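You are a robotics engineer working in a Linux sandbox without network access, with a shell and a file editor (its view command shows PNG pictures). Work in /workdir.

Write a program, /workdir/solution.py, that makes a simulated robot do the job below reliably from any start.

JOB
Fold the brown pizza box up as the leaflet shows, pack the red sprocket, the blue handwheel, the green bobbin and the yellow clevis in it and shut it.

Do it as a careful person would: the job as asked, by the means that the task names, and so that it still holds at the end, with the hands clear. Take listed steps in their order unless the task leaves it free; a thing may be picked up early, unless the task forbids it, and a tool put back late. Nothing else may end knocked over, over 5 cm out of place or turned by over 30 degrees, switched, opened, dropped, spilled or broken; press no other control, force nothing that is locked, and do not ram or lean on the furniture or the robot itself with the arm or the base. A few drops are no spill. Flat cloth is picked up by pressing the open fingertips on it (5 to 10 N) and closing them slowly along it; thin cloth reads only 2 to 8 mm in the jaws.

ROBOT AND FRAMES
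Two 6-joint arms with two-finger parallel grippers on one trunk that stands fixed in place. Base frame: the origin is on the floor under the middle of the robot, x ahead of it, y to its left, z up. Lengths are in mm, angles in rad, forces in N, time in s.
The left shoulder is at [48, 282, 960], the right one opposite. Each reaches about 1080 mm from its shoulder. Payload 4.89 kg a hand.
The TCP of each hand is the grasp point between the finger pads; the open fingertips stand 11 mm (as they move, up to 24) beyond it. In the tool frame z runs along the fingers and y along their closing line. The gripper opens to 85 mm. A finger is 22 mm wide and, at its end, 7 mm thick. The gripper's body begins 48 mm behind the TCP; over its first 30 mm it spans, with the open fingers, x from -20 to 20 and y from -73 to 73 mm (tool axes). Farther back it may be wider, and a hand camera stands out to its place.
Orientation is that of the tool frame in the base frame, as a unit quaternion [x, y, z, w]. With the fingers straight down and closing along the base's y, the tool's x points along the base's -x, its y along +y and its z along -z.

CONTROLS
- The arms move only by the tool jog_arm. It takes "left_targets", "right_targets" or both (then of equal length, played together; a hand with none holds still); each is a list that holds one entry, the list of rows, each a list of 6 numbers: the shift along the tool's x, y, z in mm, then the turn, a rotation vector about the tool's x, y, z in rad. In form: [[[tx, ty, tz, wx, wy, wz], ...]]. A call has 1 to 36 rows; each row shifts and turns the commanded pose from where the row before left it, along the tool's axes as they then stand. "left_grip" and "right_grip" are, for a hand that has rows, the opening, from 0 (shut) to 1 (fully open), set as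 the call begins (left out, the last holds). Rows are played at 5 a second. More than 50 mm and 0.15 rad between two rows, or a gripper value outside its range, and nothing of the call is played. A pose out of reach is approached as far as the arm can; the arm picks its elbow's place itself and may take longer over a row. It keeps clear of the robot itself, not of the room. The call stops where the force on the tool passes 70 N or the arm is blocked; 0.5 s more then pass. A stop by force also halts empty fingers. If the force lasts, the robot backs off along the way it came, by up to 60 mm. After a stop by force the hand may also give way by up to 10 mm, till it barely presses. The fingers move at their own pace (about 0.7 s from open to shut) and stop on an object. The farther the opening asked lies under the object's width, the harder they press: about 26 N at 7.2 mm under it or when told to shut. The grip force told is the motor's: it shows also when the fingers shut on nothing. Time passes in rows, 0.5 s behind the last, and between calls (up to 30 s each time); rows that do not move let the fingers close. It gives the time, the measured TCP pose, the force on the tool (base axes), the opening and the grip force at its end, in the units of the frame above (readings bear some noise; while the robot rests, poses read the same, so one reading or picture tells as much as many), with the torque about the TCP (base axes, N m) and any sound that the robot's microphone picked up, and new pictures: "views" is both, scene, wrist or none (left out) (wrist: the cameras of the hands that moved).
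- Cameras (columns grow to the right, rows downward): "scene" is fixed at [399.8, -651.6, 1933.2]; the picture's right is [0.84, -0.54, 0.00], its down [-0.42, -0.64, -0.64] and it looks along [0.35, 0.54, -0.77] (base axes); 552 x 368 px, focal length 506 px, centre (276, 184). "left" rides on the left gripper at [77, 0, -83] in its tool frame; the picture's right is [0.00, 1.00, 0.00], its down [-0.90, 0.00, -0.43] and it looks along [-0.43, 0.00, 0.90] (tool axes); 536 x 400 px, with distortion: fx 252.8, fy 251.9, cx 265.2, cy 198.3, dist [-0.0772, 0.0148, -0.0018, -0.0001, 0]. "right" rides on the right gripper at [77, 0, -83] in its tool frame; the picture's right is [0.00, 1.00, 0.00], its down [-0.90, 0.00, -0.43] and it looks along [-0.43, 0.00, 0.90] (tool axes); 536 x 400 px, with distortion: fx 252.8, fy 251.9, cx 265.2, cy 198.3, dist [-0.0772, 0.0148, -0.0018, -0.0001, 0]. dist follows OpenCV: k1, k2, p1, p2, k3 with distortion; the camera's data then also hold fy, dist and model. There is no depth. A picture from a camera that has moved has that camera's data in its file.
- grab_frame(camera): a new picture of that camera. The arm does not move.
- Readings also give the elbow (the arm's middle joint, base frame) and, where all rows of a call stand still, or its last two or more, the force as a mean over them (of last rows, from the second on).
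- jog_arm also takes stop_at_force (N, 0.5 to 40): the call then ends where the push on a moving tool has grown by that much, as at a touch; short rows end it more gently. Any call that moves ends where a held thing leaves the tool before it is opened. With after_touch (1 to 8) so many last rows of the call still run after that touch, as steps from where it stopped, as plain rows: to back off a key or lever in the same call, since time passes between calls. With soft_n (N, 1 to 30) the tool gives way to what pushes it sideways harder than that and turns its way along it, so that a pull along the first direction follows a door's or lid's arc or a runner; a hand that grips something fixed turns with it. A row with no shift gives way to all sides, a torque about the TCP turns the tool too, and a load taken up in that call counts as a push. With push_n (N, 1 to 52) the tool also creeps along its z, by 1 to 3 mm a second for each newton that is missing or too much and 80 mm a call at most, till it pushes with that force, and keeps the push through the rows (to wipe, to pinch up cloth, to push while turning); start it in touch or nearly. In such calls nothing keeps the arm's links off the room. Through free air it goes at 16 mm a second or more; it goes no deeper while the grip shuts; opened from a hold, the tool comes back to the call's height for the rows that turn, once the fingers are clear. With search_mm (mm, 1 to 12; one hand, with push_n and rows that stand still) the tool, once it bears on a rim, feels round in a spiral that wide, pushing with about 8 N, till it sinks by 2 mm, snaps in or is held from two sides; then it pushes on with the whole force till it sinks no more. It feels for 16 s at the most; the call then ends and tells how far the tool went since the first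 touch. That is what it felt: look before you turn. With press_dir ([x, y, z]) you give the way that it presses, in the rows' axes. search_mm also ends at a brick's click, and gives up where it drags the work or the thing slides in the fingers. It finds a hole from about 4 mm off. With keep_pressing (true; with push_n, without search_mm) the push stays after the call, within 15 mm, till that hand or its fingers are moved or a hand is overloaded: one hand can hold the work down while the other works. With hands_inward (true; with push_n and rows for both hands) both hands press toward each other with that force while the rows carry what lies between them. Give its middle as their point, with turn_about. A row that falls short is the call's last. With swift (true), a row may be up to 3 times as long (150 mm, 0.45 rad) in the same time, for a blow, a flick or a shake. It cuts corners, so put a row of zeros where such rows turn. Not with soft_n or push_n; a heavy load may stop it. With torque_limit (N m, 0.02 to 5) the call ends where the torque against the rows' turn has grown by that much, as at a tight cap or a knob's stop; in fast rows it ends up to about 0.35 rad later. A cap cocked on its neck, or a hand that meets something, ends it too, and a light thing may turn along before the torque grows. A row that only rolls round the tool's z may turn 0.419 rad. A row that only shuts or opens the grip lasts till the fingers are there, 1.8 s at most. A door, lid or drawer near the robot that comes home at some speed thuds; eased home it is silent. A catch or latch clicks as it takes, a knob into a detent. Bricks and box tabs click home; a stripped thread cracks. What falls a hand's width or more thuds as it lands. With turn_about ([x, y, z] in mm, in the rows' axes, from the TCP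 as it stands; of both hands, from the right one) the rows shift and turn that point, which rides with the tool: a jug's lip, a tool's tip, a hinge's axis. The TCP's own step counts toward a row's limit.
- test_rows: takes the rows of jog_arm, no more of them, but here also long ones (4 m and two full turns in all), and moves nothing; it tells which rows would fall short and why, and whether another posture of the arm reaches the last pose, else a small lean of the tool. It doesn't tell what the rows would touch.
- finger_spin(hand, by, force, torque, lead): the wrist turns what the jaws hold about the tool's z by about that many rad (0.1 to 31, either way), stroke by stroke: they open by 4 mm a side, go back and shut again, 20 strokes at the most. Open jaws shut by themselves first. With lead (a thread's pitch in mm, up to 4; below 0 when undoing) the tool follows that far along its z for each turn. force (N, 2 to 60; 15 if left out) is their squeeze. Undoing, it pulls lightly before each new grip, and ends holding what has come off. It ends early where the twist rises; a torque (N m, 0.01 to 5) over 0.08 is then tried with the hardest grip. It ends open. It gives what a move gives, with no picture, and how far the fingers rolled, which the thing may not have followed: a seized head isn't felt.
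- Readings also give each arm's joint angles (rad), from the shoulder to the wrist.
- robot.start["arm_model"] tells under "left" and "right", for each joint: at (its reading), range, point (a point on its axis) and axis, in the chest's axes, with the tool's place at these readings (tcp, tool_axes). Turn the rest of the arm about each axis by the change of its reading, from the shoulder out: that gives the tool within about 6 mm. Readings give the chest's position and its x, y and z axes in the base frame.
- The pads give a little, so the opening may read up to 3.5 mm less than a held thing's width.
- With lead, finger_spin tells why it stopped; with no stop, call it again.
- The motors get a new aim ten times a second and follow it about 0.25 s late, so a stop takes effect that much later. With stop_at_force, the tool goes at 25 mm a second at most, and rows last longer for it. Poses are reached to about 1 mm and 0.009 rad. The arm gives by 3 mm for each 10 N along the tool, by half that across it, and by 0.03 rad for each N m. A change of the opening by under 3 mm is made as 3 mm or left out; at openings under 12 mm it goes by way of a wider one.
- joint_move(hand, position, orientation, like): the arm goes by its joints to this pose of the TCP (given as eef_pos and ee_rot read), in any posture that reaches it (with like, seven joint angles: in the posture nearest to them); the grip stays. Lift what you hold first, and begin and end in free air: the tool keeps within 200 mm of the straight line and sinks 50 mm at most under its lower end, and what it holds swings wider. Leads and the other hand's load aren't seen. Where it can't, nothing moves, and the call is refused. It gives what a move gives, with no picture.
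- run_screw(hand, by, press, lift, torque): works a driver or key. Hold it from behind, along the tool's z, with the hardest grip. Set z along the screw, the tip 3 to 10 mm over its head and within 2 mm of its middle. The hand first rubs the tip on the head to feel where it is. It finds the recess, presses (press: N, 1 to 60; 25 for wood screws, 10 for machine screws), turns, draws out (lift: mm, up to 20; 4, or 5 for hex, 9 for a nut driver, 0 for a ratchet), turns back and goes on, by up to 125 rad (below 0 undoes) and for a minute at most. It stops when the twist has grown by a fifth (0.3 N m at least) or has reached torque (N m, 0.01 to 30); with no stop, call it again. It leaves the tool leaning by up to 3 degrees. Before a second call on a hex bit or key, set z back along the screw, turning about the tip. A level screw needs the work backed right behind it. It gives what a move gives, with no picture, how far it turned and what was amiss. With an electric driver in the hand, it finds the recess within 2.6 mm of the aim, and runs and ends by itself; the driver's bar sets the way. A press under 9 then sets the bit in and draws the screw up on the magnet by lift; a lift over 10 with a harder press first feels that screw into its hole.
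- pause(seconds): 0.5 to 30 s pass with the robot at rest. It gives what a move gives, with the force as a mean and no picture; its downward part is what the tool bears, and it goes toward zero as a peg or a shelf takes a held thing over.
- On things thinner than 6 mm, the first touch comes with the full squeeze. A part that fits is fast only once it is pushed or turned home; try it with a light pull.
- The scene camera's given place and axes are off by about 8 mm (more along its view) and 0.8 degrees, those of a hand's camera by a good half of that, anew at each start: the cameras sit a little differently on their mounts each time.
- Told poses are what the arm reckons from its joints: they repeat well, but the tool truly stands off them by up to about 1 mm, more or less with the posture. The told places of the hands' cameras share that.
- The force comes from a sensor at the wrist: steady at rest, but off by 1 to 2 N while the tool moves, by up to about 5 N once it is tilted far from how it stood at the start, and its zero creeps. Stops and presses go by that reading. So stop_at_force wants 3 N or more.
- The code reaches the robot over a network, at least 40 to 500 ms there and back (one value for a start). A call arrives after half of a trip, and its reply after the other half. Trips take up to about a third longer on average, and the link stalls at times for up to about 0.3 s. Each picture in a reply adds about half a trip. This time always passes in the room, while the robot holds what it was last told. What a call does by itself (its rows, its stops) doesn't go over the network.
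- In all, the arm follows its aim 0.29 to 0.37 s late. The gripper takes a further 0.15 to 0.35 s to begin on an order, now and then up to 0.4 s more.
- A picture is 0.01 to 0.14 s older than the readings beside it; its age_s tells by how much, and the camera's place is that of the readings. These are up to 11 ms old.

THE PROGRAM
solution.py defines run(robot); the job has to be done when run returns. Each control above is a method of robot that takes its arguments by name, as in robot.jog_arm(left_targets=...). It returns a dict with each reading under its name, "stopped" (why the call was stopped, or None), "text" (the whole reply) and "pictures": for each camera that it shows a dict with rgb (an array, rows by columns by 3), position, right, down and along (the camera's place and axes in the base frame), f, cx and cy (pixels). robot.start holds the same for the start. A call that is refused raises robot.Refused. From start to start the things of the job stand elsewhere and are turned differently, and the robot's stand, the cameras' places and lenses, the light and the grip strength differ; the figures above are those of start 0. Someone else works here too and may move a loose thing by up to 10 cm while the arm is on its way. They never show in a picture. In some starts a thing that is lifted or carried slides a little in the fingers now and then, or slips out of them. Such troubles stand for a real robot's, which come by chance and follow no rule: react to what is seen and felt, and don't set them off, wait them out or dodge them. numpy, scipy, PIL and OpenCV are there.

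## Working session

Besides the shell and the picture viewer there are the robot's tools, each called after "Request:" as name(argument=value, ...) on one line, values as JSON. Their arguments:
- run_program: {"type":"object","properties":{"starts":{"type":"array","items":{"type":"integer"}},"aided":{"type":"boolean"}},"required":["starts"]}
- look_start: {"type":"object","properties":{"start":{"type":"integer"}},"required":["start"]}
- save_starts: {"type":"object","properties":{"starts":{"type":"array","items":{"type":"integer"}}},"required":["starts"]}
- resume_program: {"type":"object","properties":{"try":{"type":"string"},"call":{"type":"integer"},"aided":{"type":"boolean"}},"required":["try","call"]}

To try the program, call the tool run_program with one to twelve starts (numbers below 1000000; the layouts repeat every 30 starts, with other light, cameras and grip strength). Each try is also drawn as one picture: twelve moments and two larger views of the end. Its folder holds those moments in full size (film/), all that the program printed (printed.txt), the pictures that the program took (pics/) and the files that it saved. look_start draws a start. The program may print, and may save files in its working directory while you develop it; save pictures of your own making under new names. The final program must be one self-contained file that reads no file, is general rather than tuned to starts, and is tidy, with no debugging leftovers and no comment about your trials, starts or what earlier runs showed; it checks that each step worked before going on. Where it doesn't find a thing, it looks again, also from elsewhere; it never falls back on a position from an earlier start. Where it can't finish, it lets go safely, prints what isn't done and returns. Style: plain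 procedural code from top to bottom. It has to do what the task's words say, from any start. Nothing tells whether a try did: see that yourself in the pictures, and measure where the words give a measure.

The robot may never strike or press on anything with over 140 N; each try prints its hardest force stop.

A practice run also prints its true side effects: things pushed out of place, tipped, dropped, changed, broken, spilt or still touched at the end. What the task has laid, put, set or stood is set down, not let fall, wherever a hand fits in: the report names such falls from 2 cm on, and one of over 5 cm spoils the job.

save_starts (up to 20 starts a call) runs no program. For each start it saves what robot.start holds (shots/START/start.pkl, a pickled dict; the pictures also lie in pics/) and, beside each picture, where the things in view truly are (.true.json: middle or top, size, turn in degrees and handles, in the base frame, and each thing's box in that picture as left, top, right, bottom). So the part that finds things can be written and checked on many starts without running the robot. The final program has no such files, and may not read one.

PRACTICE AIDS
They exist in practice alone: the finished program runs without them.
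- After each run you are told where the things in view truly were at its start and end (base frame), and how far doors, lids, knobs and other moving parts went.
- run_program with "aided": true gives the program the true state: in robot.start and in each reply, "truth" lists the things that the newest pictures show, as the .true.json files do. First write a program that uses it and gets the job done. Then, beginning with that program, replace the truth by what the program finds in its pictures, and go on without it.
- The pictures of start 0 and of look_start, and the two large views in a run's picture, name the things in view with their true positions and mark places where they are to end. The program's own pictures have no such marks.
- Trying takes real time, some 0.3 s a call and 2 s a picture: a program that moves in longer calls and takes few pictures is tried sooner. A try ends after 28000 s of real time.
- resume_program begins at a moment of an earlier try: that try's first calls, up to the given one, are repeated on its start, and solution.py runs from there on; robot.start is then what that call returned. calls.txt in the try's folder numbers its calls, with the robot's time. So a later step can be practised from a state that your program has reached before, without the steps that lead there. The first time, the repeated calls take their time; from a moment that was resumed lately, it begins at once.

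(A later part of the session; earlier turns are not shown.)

Request:
run_program(starts=[334,366,397,428,462,493,524,555,586,618,650,681], aided=false)

```text
start 334: the program ran to its end; ended at 1179 s after 446 calls; force stops 0; side effects: none; picture: runs/051_start334/film.png
truly, at the start (base frame, mm): brown pizza box middle [815.0, 321.0, 741.0], turned 172.0 degrees; red sprocket middle [768.0, -124.0, 750.0], turned 124.0 degrees; brown pizza box inside top [815.0, 320.0, 743.0], turned 172.0 degrees; blue handwheel middle [879.0, -164.0, 751.0], turned -131.0 degrees; green bobbin middle [979.0, -115.0, 752.0], turned 154.0 degrees; yellow clevis middle [827.0, -283.0, 750.0], turned -98.0 degrees; brown pizza box right side middle [700.0, 338.0, 741.0], turned to 0.0 degrees (shut 90.0, open 0.0); brown pizza box right back ear middle [684.0, 218.0, 741.0], turned to 0.0 degrees (shut 90.0, open 0.0); brown pizza box right front ear middle [718.0, 459.0, 741.0], turned to -0.0 degrees (shut 90.0, open 0.0); brown pizza box back wall middle [798.0, 201.0, 741.0], turned to -0.0 degrees (shut 90.0, open 0.0); brown pizza box front wall middle [832.0, 441.0, 741.0], turned to -0.0 degrees (shut 90.0, open 0.0); brown pizza box wall top middle [836.0, 469.0, 741.0], turned to -0.0 degrees (shut 90.0, open 0.0); brown pizza box right lid wing middle [677.0, 98.0, 741.0], turned to 0.0 degrees (shut 90.0, open 0.0); brown pizza box inner wall middle [840.0, 496.0, 741.0], turned to 0.0 degrees (shut 90.0, open 0.0); brown pizza box lid flap middle [767.0, -24.0, 741.0], turned to 0.0 degrees (shut 90.0, open 0.0); brown pizza box left side middle [930.0, 305.0, 741.0], turned to 0.0 degrees (shut 90.0, open 0.0)
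truly, at the end (base frame, mm): brown pizza box lid middle [810.0, 171.0, 790.0], turned to 90.9 degrees (shut 90.0, open 0.0); brown pizza box right lid wing middle [813.0, 259.0, 771.0], turned to 87.7 degrees (shut 90.0, open 0.0); brown pizza box left lid wing middle [812.0, 83.0, 771.0], turned to 87.7 degrees (shut 90.0, open 0.0); brown pizza box right side middle [816.0, 263.0, 766.0], turned to 89.3 degrees (shut 90.0, open 0.0); brown pizza box left side middle [815.0, 79.0, 766.0], turned to 89.3 degrees (shut 90.0, open 0.0); brown pizza box back wall middle [718.0, 171.0, 766.0], turned to 89.3 degrees (shut 90.0, open 0.0); brown pizza box wall top middle [909.0, 170.0, 790.0], turned to 90.8 degrees (shut 90.0, open 0.0); brown pizza box lid flap middle [901.0, 171.0, 770.0], turned to 89.1 degrees (shut 90.0, open 0.0); brown pizza box inner wall middle [905.0, 171.0, 766.0], turned to 88.4 degrees (shut 90.0, open 0.0); brown pizza box front wall middle [912.0, 170.0, 766.0], turned to 89.4 degrees (shut 90.0, open 0.0)
truly, parts that move: brown pizza box right side turns from 90 (shut) to 0 (open) degrees: 0 at the start, 0 to 139.1 on the way, 89.3 at the end; brown pizza box right back ear turns from 90 (shut) to 0 (open) degrees: 0 at the start, -9.5 to 142.1 on the way, 89.5 at the end; brown pizza box right front ear turns from 90 (shut) to 0 (open) degrees: -0 at the start, -9.5 to 142.5 on the way, 89.6 at the end; brown pizza box back wall turns from 90 (shut) to 0 (open) degrees: -0 at the start, -3.5 to 90.5 on the way, 89.3 at the end; brown pizza box front wall turns from 90 (shut) to 0 (open) degrees: -0 at the start, -0 to 91.1 on the way, 89.4 at the end; brown pizza box wall top turns from 90 (shut) to 0 (open) degrees: -0 at the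 start, -0 to 94.7 on the way, 90.8 at the end; brown pizza box right lid wing turns from 90 (shut) to 0 (open) degrees: 0 at the start, 0 to 117.7 on the way, 87.7 at the end; brown pizza box inner wall turns from 90 (shut) to 0 (open) degrees: 0 at the start, -1.1 to 125.3 on the way, 88.4 at the end
Trouble while packing the red sprocket: stopped in row 16 (right hand): the held thing left the tool; the commanded pose is now the measured one
Trouble while setting the red sprocket down: right hand out of reach, approached as far as the arm can
The box is folded, packed and shut.

start 366: the program ran to its end; ended at 1057 s after 400 calls; force stops 0; side effects: none; picture: runs/051_start366/film.png
truly, at the start (base frame, mm): brown pizza box middle [853.0, 205.0, 741.0], turned 161.0 degrees; red sprocket middle [950.0, -266.0, 750.0], turned 89.0 degrees; brown pizza box inside top [852.0, 204.0, 743.0], turned 161.0 degrees; blue handwheel middle [684.0, -207.0, 751.0], turned 22.0 degrees; green bobbin middle [722.0, -370.0, 752.0], turned 0.0 degrees; yellow clevis middle [887.0, -184.0, 750.0], turned -121.0 degrees; brown pizza box right back ear middle [703.0, 130.0, 741.0], turned to 0.0 degrees (shut 90.0, open 0.0); brown pizza box right side middle [743.0, 244.0, 741.0], turned to 0.0 degrees (shut 90.0, open 0.0); brown pizza box right lid wing middle [673.0, 14.0, 741.0], turned to 0.0 degrees (shut 90.0, open 0.0); brown pizza box right front ear middle [784.0, 359.0, 741.0], turned to -0.0 degrees (shut 90.0, open 0.0); brown pizza box back wall middle [812.0, 91.0, 741.0], turned to -0.0 degrees (shut 90.0, open 0.0); brown pizza box lid flap middle [737.0, -124.0, 741.0], turned to 0.0 degrees (shut 90.0, open 0.0); brown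 pizza box lid middle [774.0, -18.0, 741.0], turned to 0.0 degrees (shut 90.0, open 0.0); brown pizza box front wall middle [893.0, 320.0, 741.0], turned to -0.0 degrees (shut 90.0, open 0.0); brown pizza box wall top middle [902.0, 346.0, 741.0], turned to -0.0 degrees (shut 90.0, open 0.0)
truly, at the end (base frame, mm): brown pizza box lid middle [746.0, 172.0, 790.0], turned to 90.9 degrees (shut 90.0, open 0.0); brown pizza box right lid wing middle [749.0, 260.0, 771.0], turned to 87.8 degrees (shut 90.0, open 0.0); brown pizza box left lid wing middle [750.0, 84.0, 771.0], turned to 87.7 degrees (shut 90.0, open 0.0); brown pizza box right side middle [751.0, 264.0, 766.0], turned to 89.3 degrees (shut 90.0, open 0.0); brown pizza box left side middle [752.0, 80.0, 766.0], turned to 89.3 degrees (shut 90.0, open 0.0); brown pizza box back wall middle [655.0, 172.0, 766.0], turned to 89.1 degrees (shut 90.0, open 0.0); brown pizza box wall top middle [845.0, 172.0, 790.0], turned to 91.5 degrees (shut 90.0, open 0.0); brown pizza box lid flap middle [838.0, 172.0, 770.0], turned to 89.1 degrees (shut 90.0, open 0.0); brown pizza box inner wall middle [842.0, 172.0, 766.0], turned to 87.6 degrees (shut 90.0, open 0.0); brown pizza box front wall middle [849.0, 172.0, 766.0], turned to 89.4 degrees (shut 90.0, open 0.0)
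truly, parts that move: brown pizza box right back ear turns from 90 (shut) to 0 (open) degrees: 0 at the start, -10.2 to 141.6 on the way, 89.5 at the end; brown pizza box right side turns from 90 (shut) to 0 (open) degrees: 0 at the start, 0 to 139.4 on the way, 89.3 at the end; brown pizza box right lid wing turns from 90 (shut) to 0 (open) degrees: 0 at the start, 0 to 118 on the way, 87.8 at the end; brown pizza box right front ear turns from 90 (shut) to 0 (open) degrees: -0 at the start, -10.2 to 143 on the way, 89.6 at the end; brown pizza box back wall turns from 90 (shut) to 0 (open) degrees: -0 at the start, -3.5 to 90.5 on the way, 89.1 at the end; brown pizza box lid flap turns from 90 (shut) to 0 (open) degrees: 0 at the start, -0.8 to 117.6 on the way, 89.1 at the end; brown pizza box lid turns from 90 (shut) to 0 (open) degrees: 0 at the start, -9 to 90.9 on the way, 90.9 at the end; brown pizza box front wall turns from 90 (shut) to 0 (open) degrees: -0 at the start, -0 to 90.8 on the way, 89.4 at the end
The box is folded, packed and shut.

start 397: the program ran to its end; ended at 1071 s after 422 calls; force stops 0; side effects: none; picture: runs/051_start397/film.png
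truly, at the start (base frame, mm): brown pizza box middle [769.0, 187.0, 741.0], turned -154.0 degrees; red sprocket middle [685.0, -353.0, 750.0], turned 76.0 degrees; brown pizza box inside top [769.0, 185.0, 743.0], turned -154.0 degrees; blue handwheel middle [807.0, -215.0, 751.0], turned 62.0 degrees; green bobbin middle [953.0, -301.0, 752.0], turned -104.0 degrees; yellow clevis middle [890.0, -222.0, 750.0], turned 158.0 degrees; brown pizza box front wall middle [715.0, 296.0, 741.0], turned to -0.0 degrees (shut 90.0, open 0.0); brown pizza box wall top middle [703.0, 321.0, 741.0], turned to -0.0 degrees (shut 90.0, open 0.0); brown pizza box right front ear middle [610.0, 245.0, 741.0], turned to -0.0 degrees (shut 90.0, open 0.0); brown pizza box inner wall middle [691.0, 345.0, 741.0], turned to 0.0 degrees (shut 90.0, open 0.0); brown pizza box right side middle [664.0, 135.0, 741.0], turned to 0.0 degrees (shut 90.0, open 0.0); brown pizza box left front ear middle [819.0, 348.0, 741.0], turned to -0.0 degrees (shut 90.0, open 0.0); brown pizza box left side middle [873.0, 238.0, 741.0], turned to 0.0 degrees (shut 90.0, open 0.0); brown pizza box back wall middle [822.0, 78.0, 741.0], turned to -0.0 degrees (shut 90.0, open 0.0); brown pizza box right back ear middle [718.0, 27.0, 741.0], turned to 0.0 degrees (shut 90.0, open 0.0); brown pizza box left back ear middle [926.0, 130.0, 741.0], turned to 0.0 degrees (shut 90.0, open 0.0)
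truly, at the end (base frame, mm): brown pizza box lid middle [756.0, 173.0, 790.0], turned to 91.0 degrees (shut 90.0, open 0.0); brown pizza box right lid wing middle [758.0, 260.0, 771.0], turned to 87.7 degrees (shut 90.0, open 0.0); brown pizza box left lid wing middle [761.0, 85.0, 771.0], turned to 87.7 degrees (shut 90.0, open 0.0); brown pizza box right side middle [760.0, 265.0, 766.0], turned to 89.2 degrees (shut 90.0, open 0.0); brown pizza box left side middle [764.0, 81.0, 766.0], turned to 89.2 degrees (shut 90.0, open 0.0); brown pizza box back wall middle [665.0, 171.0, 766.0], turned to 89.1 degrees (shut 90.0, open 0.0); brown pizza box wall top middle [855.0, 175.0, 790.0], turned to 90.7 degrees (shut 90.0, open 0.0); brown pizza box lid flap middle [848.0, 174.0, 770.0], turned to 89.0 degrees (shut 90.0, open 0.0); brown pizza box inner wall middle [852.0, 174.0, 766.0], turned to 88.5 degrees (shut 90.0, open 0.0); brown pizza box front wall middle [859.0, 175.0, 766.0], turned to 89.4 degrees (shut 90.0, open 0.0)
truly, parts that move: brown pizza box front wall turns from 90 (shut) to 0 (open) degrees: -0 at the start, -0 to 90.9 on the way, 89.4 at the end; brown pizza box wall top turns from 90 (shut) to 0 (open) degrees: -0 at the start, -0 to 92.1 on the way, 90.7 at the end; brown pizza box right front ear turns from 90 (shut) to 0 (open) degrees: -0 at the start, -10.9 to 144 on the way, 89.6 at the end; brown pizza box inner wall turns from 90 (shut) to 0 (open) degrees: 0 at the start, -1.4 to 121.4 on the way, 88.5 at the end; brown pizza box right side turns from 90 (shut) to 0 (open) degrees: 0 at the start, 0 to 139.8 on the way, 89.2 at the end; brown pizza box left front ear turns from 90 (shut) to 0 (open) degrees: -0 at the start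, -10 to 143.6 on the way, 89.6 at the end; brown pizza box left side turns from 90 (shut) to 0 (open) degrees: 0 at the start, 0 to 139.3 on the way, 89.2 at the end; brown pizza box back wall turns from 90 (shut) to 0 (open) degrees: -0 at the start, -3.6 to 90.5 on the way, 89.1 at the end
Trouble while packing the blue handwheel: stopped in row 15 (right hand): the held thing left the tool; the commanded pose is now the measured one
The box is folded, packed and shut.

start 428: the program ran to its end; ended at 1115 s after 425 calls; force stops 0; side effects: none; picture: runs/051_start428/film.png
truly, at the start (base frame, mm): brown pizza box middle [861.0, 324.0, 741.0], turned 175.0 degrees; red sprocket middle [701.0, -133.0, 750.0], turned 86.0 degrees; brown pizza box inside top [861.0, 323.0, 743.0], turned 175.0 degrees; blue handwheel middle [970.0, -128.0, 751.0], turned 69.0 degrees; green bobbin middle [804.0, -230.0, 752.0], turned 13.0 degrees; yellow clevis middle [830.0, -138.0, 750.0], turned 40.0 degrees; brown pizza box lid flap middle [832.0, -23.0, 741.0], turned to 0.0 degrees (shut 90.0, open 0.0); brown pizza box right back ear middle [735.0, 214.0, 741.0], turned to 0.0 degrees (shut 90.0, open 0.0); brown pizza box right lid wing middle [735.0, 93.0, 741.0], turned to 0.0 degrees (shut 90.0, open 0.0); brown pizza box right side middle [745.0, 334.0, 741.0], turned to 0.0 degrees (shut 90.0, open 0.0); brown pizza box lid middle [841.0, 88.0, 741.0], turned to 0.0 degrees (shut 90.0, open 0.0)
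truly, at the end (base frame, mm): brown pizza box lid middle [750.0, 172.0, 790.0], turned to 89.7 degrees (shut 90.0, open 0.0); brown pizza box right lid wing middle [748.0, 260.0, 771.0], turned to 87.7 degrees (shut 90.0, open 0.0); brown pizza box left lid wing middle [758.0, 84.0, 771.0], turned to 87.7 degrees (shut 90.0, open 0.0); brown pizza box right side middle [749.0, 264.0, 766.0], turned to 89.2 degrees (shut 90.0, open 0.0); brown pizza box left side middle [759.0, 80.0, 766.0], turned to 89.2 degrees (shut 90.0, open 0.0); brown pizza box back wall middle [658.0, 167.0, 766.0], turned to 90.3 degrees (shut 90.0, open 0.0); brown pizza box wall top middle [848.0, 177.0, 791.0], turned to 90.4 degrees (shut 90.0, open 0.0); brown pizza box lid flap middle [841.0, 177.0, 770.0], turned to 90.4 degrees (shut 90.0, open 0.0); brown pizza box inner wall middle [844.0, 177.0, 766.0], turned to 88.8 degrees (shut 90.0, open 0.0); brown pizza box front wall middle [851.0, 177.0, 766.0], turned to 89.4 degrees (shut 90.0, open 0.0)
truly, parts that move: brown pizza box lid flap turns from 90 (shut) to 0 (open) degrees: 0 at the start, -0.1 to 117.2 on the way, 90.4 at the end; brown pizza box right back ear turns from 90 (shut) to 0 (open) degrees: 0 at the start, -10.6 to 142.4 on the way, 89.8 at the end; brown pizza box right lid wing turns from 90 (shut) to 0 (open) degrees: 0 at the start, 0 to 118.1 on the way, 87.7 at the end; brown pizza box right side turns from 90 (shut) to 0 (open) degrees: 0 at the start, 0 to 139.6 on the way, 89.2 at the end; brown pizza box lid turns from 90 (shut) to 0 (open) degrees: 0 at the start, -9.7 to 89.7 on the way, 89.7 at the end; brown pizza box right front ear turns from 90 (shut) to 0 (open) degrees: -0 at the start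, -10.6 to 142.9 on the way, 89.6 at the end; brown pizza box back wall turns from 90 (shut) to 0 (open) degrees: -0 at the start, -3.5 to 90.5 on the way, 90.3 at the end; brown pizza box front wall turns from 90 (shut) to 0 (open) degrees: -0 at the start, -0 to 90.6 on the way, 89.4 at the end
The box is folded, packed and shut.

start 462: the program ran to its end; ended at 869 s after 310 calls; force stops 0; side effects: none; picture: runs/051_start462/film.png
truly, at the start (base frame, mm): brown pizza box middle [796.0, 249.0, 741.0], turned -28.0 degrees; red sprocket middle [941.0, -323.0, 750.0], turned -3.0 degrees; brown pizza box inside top [797.0, 251.0, 743.0], turned -28.0 degrees; blue handwheel middle [822.0, -314.0, 751.0], turned 138.0 degrees; green bobbin middle [753.0, -211.0, 752.0], turned 141.0 degrees; yellow clevis middle [957.0, -217.0, 750.0], turned 93.0 degrees; brown pizza box left front ear middle [636.0, 196.0, 741.0], turned to -0.0 degrees (shut 90.0, open 0.0); brown pizza box left side middle [694.0, 304.0, 741.0], turned to 0.0 degrees (shut 90.0, open 0.0); brown pizza box front wall middle [739.0, 142.0, 741.0], turned to -0.0 degrees (shut 90.0, open 0.0); brown pizza box wall top middle [726.0, 118.0, 741.0], turned to -0.0 degrees (shut 90.0, open 0.0); brown pizza box inner wall middle [713.0, 94.0, 741.0], turned to 0.0 degrees (shut 90.0, open 0.0); brown pizza box left back ear middle [751.0, 411.0, 741.0], turned to 0.0 degrees (shut 90.0, open 0.0); brown pizza box right front ear middle [841.0, 87.0, 741.0], turned to -0.0 degrees (shut 90.0, open 0.0); brown pizza box back wall middle [853.0, 356.0, 741.0], turned to -0.0 degrees (shut 90.0, open 0.0); brown pizza box right side middle [899.0, 195.0, 741.0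], turned to 0.0 degrees (shut 90.0, open 0.0); brown pizza box right back ear middle [955.0, 301.0, 741.0], turned to 0.0 degrees (shut 90.0, open 0.0)
truly, at the end (base frame, mm): brown pizza box middle [754.0, 175.0, 741.0], turned 90.0 degrees; red sprocket middle [941.0, -323.0, 750.0], turned -3.0 degrees; brown pizza box inside top [753.0, 175.0, 743.0], turned 90.0 degrees; blue handwheel middle [822.0, -314.0, 751.0], turned 138.0 degrees; green bobbin middle [753.0, -211.0, 752.0], turned 141.0 degrees; yellow clevis middle [957.0, -217.0, 750.0], turned 93.0 degrees; brown pizza box wall top middle [848.0, 176.0, 790.0], turned to 92.5 degrees (shut 90.0, open 0.0); brown pizza box right side middle [754.0, 267.0, 766.0], turned to 89.4 degrees (shut 90.0, open 0.0); brown pizza box inner wall middle [844.0, 176.0, 766.0], turned to 86.7 degrees (shut 90.0, open 0.0); brown pizza box front wall middle [851.0, 176.0, 766.0], turned to 89.4 degrees (shut 90.0, open 0.0); brown pizza box left lid wing middle [534.0, 69.0, 813.0], turned to -27.0 degrees (shut 90.0, open 0.0); brown pizza box right back ear middle [658.0, 238.0, 766.0], turned to 84.6 degrees (shut 90.0, open 0.0); brown pizza box left side middle [755.0, 83.0, 766.0], turned to 89.4 degrees (shut 90.0, open 0.0); brown pizza box back wall middle [637.0, 174.0, 755.0], turned to 33.9 degrees (shut 90.0, open 0.0); brown pizza box left back ear middle [659.0, 110.0, 766.0], turned to 84.6 degrees (shut 90.0, open 0.0); brown pizza box lid flap middle [447.0, 172.0, 880.0], turned to 0.2 degrees (shut 90.0, open 0.0)
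truly, parts that move: brown pizza box left front ear turns from 90 (shut) to 0 (open) degrees: -0 at the start, -8.4 to 144.9 on the way, 89.6 at the end; brown pizza box left side turns from 90 (shut) to 0 (open) degrees: 0 at the start, 0 to 138.6 on the way, 89.4 at the end; brown pizza box front wall turns from 90 (shut) to 0 (open) degrees: -0 at the start, -0 to 90.6 on the way, 89.4 at the end; brown pizza box wall top turns from 90 (shut) to 0 (open) degrees: -0 at the start, -0 to 93.8 on the way, 92.5 at the end; brown pizza box inner wall turns from 90 (shut) to 0 (open) degrees: 0 at the start, -0.7 to 122.1 on the way, 86.7 at the end; brown pizza box left back ear turns from 90 (shut) to 0 (open) degrees: 0 at the start, -8.4 to 142.3 on the way, 84.6 at the end; brown pizza box right front ear turns from 90 (shut) to 0 (open) degrees: -0 at the start, -11 to 142.1 on the way, 89.6 at the end; brown pizza box back wall turns from 90 (shut) to 0 (open) degrees: -0 at the start, -3.5 to 86.7 on the way, 33.9 at the end
Trouble while folding the right wing: right hand out of reach, approached as far as the arm can
Stopped: right hand out of reach, approached as far as the arm can.  Not done: folding the lid, packing the parts, shutting the box.
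The hands could not be drawn clear: right hand out of reach, approached as far as the arm can

start 493: the program ran to its end; ended at 984 s after 386 calls; force stops 0; side effects: none; picture: runs/051_start493/film.png
truly, at the start (base frame, mm): brown pizza box middle [823.0, 154.0, 741.0], turned -10.0 degrees; red sprocket middle [663.0, -125.0, 750.0], turned 86.0 degrees; brown pizza box inside top [823.0, 156.0, 743.0], turned -10.0 degrees; blue handwheel middle [796.0, -170.0, 751.0], turned -9.0 degrees; green bobbin middle [939.0, -164.0, 752.0], turned -80.0 degrees; yellow clevis middle [795.0, -266.0, 750.0], turned 19.0 degrees; brown pizza box left side middle [708.0, 175.0, 741.0], turned to 0.0 degrees (shut 90.0, open 0.0); brown pizza box left back ear middle [729.0, 293.0, 741.0], turned to 0.0 degrees (shut 90.0, open 0.0); brown pizza box left front ear middle [687.0, 54.0, 741.0], turned to -0.0 degrees (shut 90.0, open 0.0); brown pizza box inner wall middle [792.0, -20.0, 741.0], turned to 0.0 degrees (shut 90.0, open 0.0); brown pizza box left lid wing middle [760.0, 410.0, 741.0], turned to 0.0 degrees (shut 90.0, open 0.0)
truly, at the end (base frame, mm): brown pizza box lid middle [759.0, 168.0, 791.0], turned to 90.8 degrees (shut 90.0, open 0.0); brown pizza box left lid wing middle [764.0, 80.0, 771.0], turned to 87.7 degrees (shut 90.0, open 0.0); brown pizza box right lid wing middle [760.0, 256.0, 771.0], turned to 87.7 degrees (shut 90.0, open 0.0); brown pizza box left side middle [766.0, 76.0, 766.0], turned to 89.2 degrees (shut 90.0, open 0.0); brown pizza box right side middle [762.0, 260.0, 766.0], turned to 89.2 degrees (shut 90.0, open 0.0); brown pizza box back wall middle [667.0, 166.0, 766.0],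 turned to 89.2 degrees (shut 90.0, open 0.0); brown pizza box wall top middle [858.0, 170.0, 791.0], turned to 90.1 degrees (shut 90.0, open 0.0); brown pizza box lid flap middle [850.0, 170.0, 770.0], turned to 89.2 degrees (shut 90.0, open 0.0); brown pizza box inner wall middle [854.0, 170.0, 766.0], turned to 89.1 degrees (shut 90.0, open 0.0); brown pizza box front wall middle [861.0, 170.0, 766.0], turned to 89.4 degrees (shut 90.0, open 0.0)
truly, parts that move: brown pizza box left side turns from 90 (shut) to 0 (open) degrees: 0 at the start, 0 to 139 on the way, 89.2 at the end; brown pizza box left back ear turns from 90 (shut) to 0 (open) degrees: 0 at the start, -9.3 to 140.4 on the way, 89.5 at the end; brown pizza box left front ear turns from 90 (shut) to 0 (open) degrees: -0 at the start, -9.3 to 145.6 on the way, 89.6 at the end; brown pizza box inner wall turns from 90 (shut) to 0 (open) degrees: 0 at the start, -0.6 to 123.7 on the way, 89.1 at the end; brown pizza box left lid wing turns from 90 (shut) to 0 (open) degrees: 0 at the start, -1.9 to 117.7 on the way, 87.7 at the end; brown pizza box back wall turns from 90 (shut) to 0 (open) degrees: -0 at the start, -3.5 to 90.5 on the way, 89.2 at the end; brown pizza box lid turns from 90 (shut) to 0 (open) degrees: 0 at the start, -8 to 90.8 on the way, 90.8 at the end; brown pizza box wall top turns from 90 (shut) to 0 (open) degrees: -0 at the start, -0 to 92 on the way, 90.1 at the end
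The box is folded, packed and shut.

start 524: the program ran to its end; ended at 1071 s after 409 calls; force stops 0; side effects: none; picture: runs/051_start524/film.png
truly, at the start (base frame, mm): brown pizza box middle [754.0, 258.0, 741.0], turned 179.0 degrees; red sprocket middle [752.0, -290.0, 750.0], turned -44.0 degrees; brown pizza box inside top [754.0, 256.0, 743.0], turned 179.0 degrees; blue handwheel middle [741.0, -184.0, 751.0], turned 76.0 degrees; green bobbin middle [637.0, -269.0, 752.0], turned -163.0 degrees; yellow clevis middle [946.0, -158.0, 750.0], turned 53.0 degrees; brown pizza box lid flap middle [750.0, -91.0, 741.0], turned to 0.0 degrees (shut 90.0, open 0.0); brown pizza box right side middle [638.0, 259.0, 741.0], turned to 0.0 degrees (shut 90.0, open 0.0); brown pizza box right back ear middle [637.0, 138.0, 741.0], turned to 0.0 degrees (shut 90.0, open 0.0); brown pizza box right front ear middle [639.0, 381.0, 741.0], turned to -0.0 degrees (shut 90.0, open 0.0); brown pizza box lid middle [751.0, 20.0, 741.0], turned to 0.0 degrees (shut 90.0, open 0.0); brown pizza box right lid wing middle [645.0, 18.0, 741.0], turned to 0.0 degrees (shut 90.0, open 0.0); brown pizza box left lid wing middle [858.0, 16.0, 741.0], turned to 0.0 degrees (shut 90.0, open 0.0); brown pizza box back wall middle [753.0, 136.0, 741.0], turned to -0.0 degrees (shut 90.0, open 0.0); brown pizza box front wall middle [755.0, 379.0, 741.0], turned to -0.0 degrees (shut 90.0, open 0.0)
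truly, at the end (base frame, mm): brown pizza box lid middle [748.0, 173.0, 790.0], turned to 90.8 degrees (shut 90.0, open 0.0); brown pizza box right lid wing middle [751.0, 261.0, 771.0], turned to 87.7 degrees (shut 90.0, open 0.0); brown pizza box left lid wing middle [752.0, 85.0, 771.0], turned to 87.7 degrees (shut 90.0, open 0.0); brown pizza box right side middle [753.0, 265.0, 766.0], turned to 89.3 degrees (shut 90.0, open 0.0); brown pizza box left side middle [754.0, 81.0, 766.0], turned to 89.3 degrees (shut 90.0, open 0.0); brown pizza box back wall middle [657.0, 172.0, 766.0], turned to 89.2 degrees (shut 90.0, open 0.0); brown pizza box wall top middle [847.0, 173.0, 790.0], turned to 91.1 degrees (shut 90.0, open 0.0); brown pizza box lid flap middle [840.0, 173.0, 770.0], turned to 89.2 degrees (shut 90.0, open 0.0); brown pizza box inner wall middle [844.0, 173.0, 766.0], turned to 88.1 degrees (shut 90.0, open 0.0); brown pizza box front wall middle [851.0, 173.0, 766.0], turned to 89.4 degrees (shut 90.0, open 0.0)
truly, parts that move: brown pizza box lid flap turns from 90 (shut) to 0 (open) degrees: 0 at the start, 0 to 117.3 on the way, 89.2 at the end; brown pizza box right side turns from 90 (shut) to 0 (open) degrees: 0 at the start, 0 to 138.1 on the way, 89.3 at the end; brown pizza box right back ear turns from 90 (shut) to 0 (open) degrees: 0 at the start, -7.4 to 143.8 on the way, 89.5 at the end; brown pizza box right front ear turns from 90 (shut) to 0 (open) degrees: -0 at the start, -7.4 to 146.7 on the way, 89.6 at the end; brown pizza box lid turns from 90 (shut) to 0 (open) degrees: 0 at the start, -9.2 to 90.8 on the way, 90.8 at the end; brown pizza box right lid wing turns from 90 (shut) to 0 (open) degrees: 0 at the start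, 0 to 117.4 on the way, 87.7 at the end; brown pizza box left lid wing turns from 90 (shut) to 0 (open) degrees: 0 at the start, -2.1 to 118.2 on the way, 87.7 at the end; brown pizza box back wall turns from 90 (shut) to 0 (open) degrees: -0 at the start, -3.5 to 90.5 on the way, 89.2 at the end
Trouble while packing the blue handwheel: the hand has no proper hold on the blue handwheel
The box is folded, packed and shut.

start 555: the program ran to its end; ended at 1162 s after 411 calls; force stops 0; side effects: none; picture: runs/051_start555/film.png
truly, at the start (base frame, mm): brown pizza box middle [757.0, 225.0, 741.0], turned -11.0 degrees; red sprocket middle [681.0, -155.0, 750.0], turned 66.0 degrees; brown pizza box inside top [757.0, 227.0, 743.0], turned -11.0 degrees; blue handwheel middle [764.0, -78.0, 751.0], turned -96.0 degrees; green bobbin middle [863.0, -169.0, 752.0], turned -159.0 degrees; yellow clevis middle [855.0, -65.0, 750.0], turned -28.0 degrees; brown pizza box left side middle [643.0, 248.0, 741.0], turned to 0.0 degrees (shut 90.0, open 0.0); brown pizza box left back ear middle [666.0, 366.0, 741.0], turned to 0.0 degrees (shut 90.0, open 0.0); brown pizza box left front ear middle [619.0, 127.0, 741.0], turned to -0.0 degrees (shut 90.0, open 0.0); brown pizza box inner wall middle [723.0, 52.0, 741.0], turned to 0.0 degrees (shut 90.0, open 0.0); brown pizza box wall top middle [728.0, 79.0, 741.0], turned to -0.0 degrees (shut 90.0, open 0.0); brown pizza box back wall middle [780.0, 344.0, 741.0], turned to -0.0 degrees (shut 90.0, open 0.0); brown pizza box left lid wing middle [699.0, 482.0, 741.0], turned to 0.0 degrees (shut 90.0, open 0.0); brown pizza box front wall middle [733.0, 106.0, 741.0], turned to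 -0.0 degrees (shut 90.0, open 0.0)
truly, at the end (base frame, mm): brown pizza box lid middle [747.0, 171.0, 790.0], turned to 90.9 degrees (shut 90.0, open 0.0); brown pizza box right lid wing middle [751.0, 259.0, 771.0], turned to 87.8 degrees (shut 90.0, open 0.0); brown pizza box left lid wing middle [750.0, 84.0, 771.0], turned to 87.8 degrees (shut 90.0, open 0.0); brown pizza box right side middle [753.0, 263.0, 766.0], turned to 89.5 degrees (shut 90.0, open 0.0); brown pizza box left side middle [752.0, 80.0, 766.0], turned to 89.5 degrees (shut 90.0, open 0.0); brown pizza box back wall middle [656.0, 172.0, 766.0], turned to 89.2 degrees (shut 90.0, open 0.0); brown pizza box wall top middle [846.0, 171.0, 790.0], turned to 93.0 degrees (shut 90.0, open 0.0); brown pizza box lid flap middle [839.0, 171.0, 770.0], turned to 89.1 degrees (shut 90.0, open 0.0); brown pizza box inner wall middle [842.0, 171.0, 766.0], turned to 86.2 degrees (shut 90.0, open 0.0); brown pizza box front wall middle [850.0, 171.0, 766.0], turned to 89.4 degrees (shut 90.0, open 0.0)
truly, parts that move: brown pizza box left side turns from 90 (shut) to 0 (open) degrees: 0 at the start, 0 to 138.4 on the way, 89.5 at the end; brown pizza box left back ear turns from 90 (shut) to 0 (open) degrees: 0 at the start, -8 to 142.6 on the way, 89.5 at the end; brown pizza box left front ear turns from 90 (shut) to 0 (open) degrees: -0 at the start, -8 to 145 on the way, 89.6 at the end; brown pizza box inner wall turns from 90 (shut) to 0 (open) degrees: 0 at the start, -0.9 to 123.6 on the way, 86.2 at the end; brown pizza box wall top turns from 90 (shut) to 0 (open) degrees: -0 at the start, -0 to 95 on the way, 93 at the end; brown pizza box back wall turns from 90 (shut) to 0 (open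) degrees: -0 at the start, -3.5 to 90.5 on the way, 89.2 at the end; brown pizza box left lid wing turns from 90 (shut) to 0 (open) degrees: 0 at the start, -0.2 to 117.3 on the way, 87.8 at the end; brown pizza box front wall turns from 90 (shut) to 0 (open) degrees: -0 at the start, -0 to 90.6 on the way, 89.4 at the end
The box is folded, packed and shut.

start 586: the program ran to its end; ended at 1007 s after 399 calls; force stops 0; side effects: none; picture: runs/051_start586/film.png
truly, at the start (base frame, mm): brown pizza box middle [774.0, 99.0, 741.0], turned 23.0 degrees; red sprocket middle [831.0, -237.0, 750.0], turned 46.0 degrees; brown pizza box inside top [774.0, 100.0, 743.0], turned 23.0 degrees; blue handwheel middle [734.0, -294.0, 751.0], turned 71.0 degrees; green bobbin middle [728.0, -365.0, 752.0], turned 151.0 degrees; yellow clevis middle [914.0, -193.0, 750.0], turned 24.0 degrees; brown pizza box left side middle [667.0, 54.0, 741.0], turned to 0.0 degrees (shut 90.0, open 0.0); brown pizza box left back ear middle [621.0, 165.0, 741.0], turned to 0.0 degrees (shut 90.0, open 0.0); brown pizza box left front ear middle [715.0, -59.0, 741.0], turned to -0.0 degrees (shut 90.0, open 0.0); brown pizza box left lid wing middle [584.0, 280.0, 741.0], turned to 0.0 degrees (shut 90.0, open 0.0); far box printer door middle [685.0, -775.0, 1158.0], turned to 0.0 degrees (shut 0.0, open 110.0); brown pizza box back wall middle [728.0, 211.0, 741.0], turned to -0.0 degrees (shut 90.0, open 0.0); brown pizza box front wall middle [821.0, -13.0, 741.0], turned to -0.0 degrees (shut 90.0, open 0.0); brown pizza box lid middle [683.0, 318.0, 741.0], turned to -0.0 degrees (shut 90.0, open 0.0); brown pizza box wall top middle [832.0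, -39.0, 741.0], turned to -0.0 degrees (shut 90.0, open 0.0); brown pizza box inner wall middle [843.0, -64.0, 741.0], turned to 0.0 degrees (shut 90.0, open 0.0)
truly, at the end (base frame, mm): brown pizza box lid middle [744.0, 171.0, 790.0], turned to 90.7 degrees (shut 90.0, open 0.0); brown pizza box right lid wing middle [746.0, 259.0, 771.0], turned to 87.8 degrees (shut 90.0, open 0.0); brown pizza box left lid wing middle [748.0, 83.0, 771.0], turned to 87.8 degrees (shut 90.0, open 0.0); brown pizza box right side middle [748.0, 263.0, 766.0], turned to 89.5 degrees (shut 90.0, open 0.0); brown pizza box left side middle [751.0, 79.0, 766.0], turned to 89.5 degrees (shut 90.0, open 0.0); brown pizza box back wall middle [652.0, 170.0, 766.0], turned to 89.3 degrees (shut 90.0, open 0.0); brown pizza box wall top middle [843.0, 172.0, 790.0], turned to 92.4 degrees (shut 90.0, open 0.0); brown pizza box lid flap middle [835.0, 172.0, 770.0], turned to 89.3 degrees (shut 90.0, open 0.0); brown pizza box inner wall middle [839.0, 172.0, 766.0], turned to 86.8 degrees (shut 90.0, open 0.0); brown pizza box front wall middle [846.0, 172.0, 766.0], turned to 89.4 degrees (shut 90.0, open 0.0)
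truly, parts that move: brown pizza box left side turns from 90 (shut) to 0 (open) degrees: 0 at the start, 0 to 139.6 on the way, 89.5 at the end; brown pizza box left back ear turns from 90 (shut) to 0 (open) degrees: 0 at the start, -10.5 to 143.1 on the way, 89.5 at the end; brown pizza box left front ear turns from 90 (shut) to 0 (open) degrees: -0 at the start, -10.6 to 143.5 on the way, 89.6 at the end; brown pizza box left lid wing turns from 90 (shut) to 0 (open) degrees: 0 at the start, -1 to 117.6 on the way, 87.8 at the end; far box printer door turns from 0 (shut) to 110 (open) degrees: 0 at the start, 0 to 0 on the way, 0 at the end; brown pizza box back wall turns from 90 (shut) to 0 (open) degrees: -0 at the start, -3.5 to 90.5 on the way, 89.3 at the end; brown pizza box front wall turns from 90 (shut) to 0 (open) degrees: -0 at the start, -0 to 90.6 on the way, 89.4 at the end; brown pizza box lid turns from 90 (shut) to 0 (open) degrees: -0 at the start, -10.9 to 90.7 on the way, 90.7 at the end
The box is folded, packed and shut.

start 618: the program ran to its end; ended at 58 s after 29 calls; force stops 0; side effects: none; picture: runs/051_start618/film.png
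truly, at the start (base frame, mm): brown pizza box middle [827.0, 311.0, 741.0], turned -9.0 degrees; red sprocket middle [687.0, -186.0, 750.0], turned 139.0 degrees; brown pizza box inside top [828.0, 312.0, 743.0], turned -9.0 degrees; blue handwheel middle [776.0, -342.0, 751.0], turned 175.0 degrees; green bobbin middle [825.0, -182.0, 752.0], turned -148.0 degrees; yellow clevis middle [794.0, -252.0, 750.0], turned 53.0 degrees; brown pizza box left side middle [713.0, 330.0, 741.0], turned to 0.0 degrees (shut 90.0, open 0.0); brown pizza box left front ear middle [693.0, 209.0, 741.0], turned to -0.0 degrees (shut 90.0, open 0.0); brown pizza box left back ear middle [733.0, 449.0, 741.0], turned to 0.0 degrees (shut 90.0, open 0.0); brown pizza box front wall middle [807.0, 191.0, 741.0], turned to -0.0 degrees (shut 90.0, open 0.0); brown pizza box wall top middle [803.0, 164.0, 741.0], turned to -0.0 degrees (shut 90.0, open 0.0); brown pizza box back wall middle [847.0, 430.0, 741.0], turned to -0.0 degrees (shut 90.0, open 0.0); brown pizza box inner wall middle [798.0, 137.0, 741.0], turned to 0.0 degrees (shut 90.0, open 0.0); brown pizza box right side middle [942.0, 292.0, 741.0], turned to 0.0 degrees (shut 90.0, open 0.0); brown pizza box left lid wing middle [762.0, 565.0, 741.0], turned to 0.0 degrees (shut 90.0, open 0.0); brown pizza box right front ear middle [922.0, 171.0, 741.0], turned to -0.0 degrees (shut 90.0, open 0.0)
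truly, at the end (base frame, mm): brown pizza box middle [827.0, 311.0, 741.0], turned -9.0 degrees; red sprocket middle [687.0, -186.0, 750.0], turned 139.0 degrees; brown pizza box inside top [828.0, 312.0, 743.0], turned -9.0 degrees; blue handwheel middle [776.0, -342.0, 751.0], turned 175.0 degrees; green bobbin middle [825.0, -182.0, 752.0], turned -148.0 degrees; brown pizza box left side middle [713.0, 330.0, 741.0], turned to 0.0 degrees (shut 90.0, open 0.0); brown pizza box left back ear middle [733.0, 449.0, 741.0], turned to 0.0 degrees (shut 90.0, open 0.0); brown pizza box lid flap middle [885.0, 655.0, 741.0], turned to 0.0 degrees (shut 90.0, open 0.0); brown pizza box back wall middle [847.0, 430.0, 741.0], turned to -0.0 degrees (shut 90.0, open 0.0); brown pizza box left lid wing middle [762.0, 565.0, 741.0], turned to 0.0 degrees (shut 90.0, open 0.0); brown pizza box left front ear middle [693.0, 209.0, 741.0], turned to -0.0 degrees (shut 90.0, open 0.0); brown pizza box lid middle [866.0, 545.0, 741.0], turned to 0.0 degrees (shut 90.0, open 0.0); brown pizza box front wall middle [807.0, 191.0, 741.0], turned to -0.0 degrees (shut 90.0, open 0.0); brown pizza box right side middle [942.0, 292.0, 741.0], turned to 0.0 degrees (shut 90.0, open 0.0); brown pizza box wall top middle [803.0, 164.0, 741.0], turned to -0.0 degrees (shut 90.0, open 0.0); brown pizza box right back ear middle [962.0, 411.0, 741.0], turned to 0.0 degrees (shut 90.0, open 0.0)
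truly, parts that move: brown pizza box left side turns from 90 (shut) to 0 (open) degrees: 0 at the start, 0 to 0 on the way, 0 at the end; brown pizza box left front ear turns from 90 (shut) to 0 (open) degrees: -0 at the start, -0 to -0 on the way, -0 at the end; brown pizza box left back ear turns from 90 (shut) to 0 (open) degrees: 0 at the start, 0 to 0 on the way, 0 at the end; brown pizza box front wall turns from 90 (shut) to 0 (open) degrees: -0 at the start, -0 to -0 on the way, -0 at the end; brown pizza box wall top turns from 90 (shut) to 0 (open) degrees: -0 at the start, -0 to -0 on the way, -0 at the end; brown pizza box back wall turns from 90 (shut) to 0 (open) degrees: -0 at the start, -0 to -0 on the way, -0 at the end; brown pizza box inner wall turns from 90 (shut) to 0 (open) degrees: 0 at the start, 0 to 0 on the way, 0 at the end; brown pizza box right side turns from 90 (shut) to 0 (open) degrees: 0 at the start, 0 to 0 on the way, 0 at the end
Stopped: right hand out of reach, approached as far as the arm can.  Not done: finding the things, placing the blank, folding the tray, folding the lid, packing the parts, shutting the box.
The hands could not be drawn clear: left hand out of reach, approached as far as the arm can

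start 650: the program ran to its end; ended at 1219 s after 506 calls; force stops 0; side effects: none; picture: runs/051_start650/film.png
truly, at the start (base frame, mm): brown pizza box middle [812.0, 127.0, 741.0], turned 25.0 degrees; red sprocket middle [691.0, -219.0, 750.0], turned -167.0 degrees; brown pizza box inside top [812.0, 128.0, 743.0], turned 25.0 degrees; blue handwheel middle [848.0, -276.0, 751.0], turned 138.0 degrees; green bobbin middle [791.0, -374.0, 752.0], turned -153.0 degrees; yellow clevis middle [938.0, -279.0, 750.0], turned -27.0 degrees; brown pizza box left back ear middle [656.0, 188.0, 741.0], turned to 0.0 degrees (shut 90.0, open 0.0); brown pizza box left side middle [707.0, 78.0, 741.0], turned to 0.0 degrees (shut 90.0, open 0.0); brown pizza box left lid wing middle [615.0, 300.0, 741.0], turned to 0.0 degrees (shut 90.0, open 0.0); brown pizza box back wall middle [761.0, 237.0, 741.0], turned to -0.0 degrees (shut 90.0, open 0.0); brown pizza box left front ear middle [758.0, -33.0, 741.0], turned to -0.0 degrees (shut 90.0, open 0.0); brown pizza box lid middle [713.0, 342.0, 741.0], turned to -0.0 degrees (shut 90.0, open 0.0); brown pizza box front wall middle [863.0, 16.0, 741.0], turned to -0.0 degrees (shut 90.0, open 0.0); brown pizza box wall top middle [875.0, -9.0, 741.0], turned to -0.0 degrees (shut 90.0, open 0.0); brown pizza box lid flap middle [666.0, 443.0, 741.0], turned to 0.0 degrees (shut 90.0, open 0.0); brown pizza box inner wall middle [886.0, -34.0, 741.0], turned to 0.0 degrees (shut 90.0, open 0.0)
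truly, at the end (base frame, mm): brown pizza box lid middle [759.0, 176.0, 790.0], turned to 91.0 degrees (shut 90.0, open 0.0); brown pizza box right lid wing middle [763.0, 264.0, 771.0], turned to 87.7 degrees (shut 90.0, open 0.0); brown pizza box left lid wing middle [762.0, 88.0, 771.0], turned to 87.7 degrees (shut 90.0, open 0.0); brown pizza box right side middle [765.0, 268.0, 766.0], turned to 89.2 degrees (shut 90.0, open 0.0); brown pizza box left side middle [764.0, 84.0, 766.0], turned to 89.2 degrees (shut 90.0, open 0.0); brown pizza box back wall middle [668.0, 177.0, 766.0], turned to 89.0 degrees (shut 90.0, open 0.0); brown pizza box wall top middle [858.0, 176.0, 791.0], turned to 90.4 degrees (shut 90.0, open 0.0); brown pizza box lid flap middle [851.0, 176.0, 770.0], turned to 89.0 degrees (shut 90.0, open 0.0); brown pizza box inner wall middle [855.0, 176.0, 766.0], turned to 88.8 degrees (shut 90.0, open 0.0); brown pizza box front wall middle [862.0, 176.0, 766.0], turned to 89.4 degrees (shut 90.0, open 0.0)
truly, parts that move: brown pizza box left back ear turns from 90 (shut) to 0 (open) degrees: 0 at the start, -9.7 to 141.3 on the way, 89.5 at the end; brown pizza box left side turns from 90 (shut) to 0 (open) degrees: 0 at the start, 0 to 139.2 on the way, 89.2 at the end; brown pizza box left lid wing turns from 90 (shut) to 0 (open) degrees: 0 at the start, -2.6 to 117.8 on the way, 87.7 at the end; brown pizza box back wall turns from 90 (shut) to 0 (open) degrees: -0 at the start, -3.5 to 90.5 on the way, 89 at the end; brown pizza box left front ear turns from 90 (shut) to 0 (open) degrees: -0 at the start, -9.7 to 145.4 on the way, 89.6 at the end; brown pizza box lid turns from 90 (shut) to 0 (open) degrees: -0 at the start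, -11.4 to 91 on the way, 91 at the end; brown pizza box front wall turns from 90 (shut) to 0 (open) degrees: -0 at the start, -0 to 90.8 on the way, 89.4 at the end; brown pizza box wall top turns from 90 (shut) to 0 (open) degrees: -0 at the start, -0 to 94.3 on the way, 90.4 at the end
Trouble while packing the yellow clevis: stopped in row 9 (right hand): the held thing left the tool; the commanded pose is now the measured one
Trouble while packing the yellow clevis: the yellow clevis is not where it was seen
Trouble while packing the yellow clevis: the yellow clevis is not where it was seen
Trouble while packing the yellow clevis: the yellow clevis is not where it was seen
The box is folded, packed and shut.

start 681: the program ran to its end; ended at 57 s after 29 calls; force stops 0; side effects: none; picture: runs/051_start681/film.png
truly, at the start (base frame, mm): brown pizza box middle [813.0, 338.0, 741.0], turned 9.0 degrees; red sprocket middle [657.0, -185.0, 750.0], turned 133.0 degrees; brown pizza box inside top [813.0, 339.0, 743.0], turned 9.0 degrees; blue handwheel middle [714.0, -281.0, 751.0], turned 108.0 degrees; green bobbin middle [760.0, -174.0, 752.0], turned -89.0 degrees; yellow clevis middle [805.0, -251.0, 750.0], turned -95.0 degrees; brown pizza box left front ear middle [718.0, 198.0, 741.0], turned to -0.0 degrees (shut 90.0, open 0.0); brown pizza box left side middle [698.0, 319.0, 741.0], turned to 0.0 degrees (shut 90.0, open 0.0); brown pizza box wall top middle [837.0, 190.0, 741.0], turned to -0.0 degrees (shut 90.0, open 0.0); brown pizza box front wall middle [832.0, 218.0, 741.0], turned to -0.0 degrees (shut 90.0, open 0.0); brown pizza box inner wall middle [841.0, 163.0, 741.0], turned to 0.0 degrees (shut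 90.0, open 0.0)
truly, at the end (base frame, mm): brown pizza box middle [813.0, 338.0, 741.0], turned 9.0 degrees; brown pizza box inside top [813.0, 339.0, 743.0], turned 9.0 degrees; yellow clevis middle [805.0, -251.0, 750.0], turned -95.0 degrees; brown pizza box left back ear middle [679.0, 438.0, 741.0], turned to 0.0 degrees (shut 90.0, open 0.0); brown pizza box left side middle [698.0, 319.0, 741.0], turned to 0.0 degrees (shut 90.0, open 0.0); brown pizza box back wall middle [794.0, 457.0, 741.0], turned to -0.0 degrees (shut 90.0, open 0.0); brown pizza box lid flap middle [757.0, 682.0, 741.0], turned to 0.0 degrees (shut 90.0, open 0.0); brown pizza box left lid wing middle [670.0, 558.0, 741.0], turned to 0.0 degrees (shut 90.0, open 0.0); brown pizza box lid middle [775.0, 572.0, 741.0], turned to 0.0 degrees (shut 90.0, open 0.0); brown pizza box right lid wing middle [880.0, 592.0, 741.0], turned to 0.0 degrees (shut 90.0, open 0.0); brown pizza box left front ear middle [718.0, 198.0, 741.0], turned to -0.0 degrees (shut 90.0, open 0.0); brown pizza box right back ear middle [908.0, 475.0, 741.0], turned to 0.0 degrees (shut 90.0, open 0.0); brown pizza box front wall middle [832.0, 218.0, 741.0], turned to -0.0 degrees (shut 90.0, open 0.0); brown pizza box right side middle [928.0, 356.0, 741.0], turned to 0.0 degrees (shut 90.0, open 0.0); brown pizza box wall top middle [837.0, 190.0, 741.0], turned to -0.0 degrees (shut 90.0, open 0.0); brown pizza box inner wall middle [841.0, 163.0, 741.0], turned to 0.0 degrees (shut 90.0, open 0.0)
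truly, parts that move: brown pizza box left front ear turns from 90 (shut) to 0 (open) degrees: -0 at the start, -0 to -0 on the way, -0 at the end; brown pizza box left side turns from 90 (shut) to 0 (open) degrees: 0 at the start, 0 to 0 on the way, 0 at the end; brown pizza box wall top turns from 90 (shut) to 0 (open) degrees: -0 at the start, -0 to -0 on the way, -0 at the end; brown pizza box front wall turns from 90 (shut) to 0 (open) degrees: -0 at the start, -0 to -0 on the way, -0 at the end; brown pizza box inner wall turns from 90 (shut) to 0 (open) degrees: 0 at the start, 0 to 0 on the way, 0 at the end; brown pizza box left back ear turns from 90 (shut) to 0 (open) degrees: 0 at the start, 0 to 0 on the way, 0 at the end; brown pizza box back wall turns from 90 (shut) to 0 (open) degrees: -0 at the start, -0 to -0 on the way, -0 at the end; brown pizza box left lid wing turns from 90 (shut) to 0 (open) degrees: 0 at the start, 0 to 0 on the way, 0 at the end
Stopped: right hand out of reach, approached as far as the arm can.  Not done: finding the things, placing the blank, folding the tray, folding the lid, packing the parts, shutting the box.
The hands could not be drawn clear: left hand out of reach, approached as far as the arm can
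```

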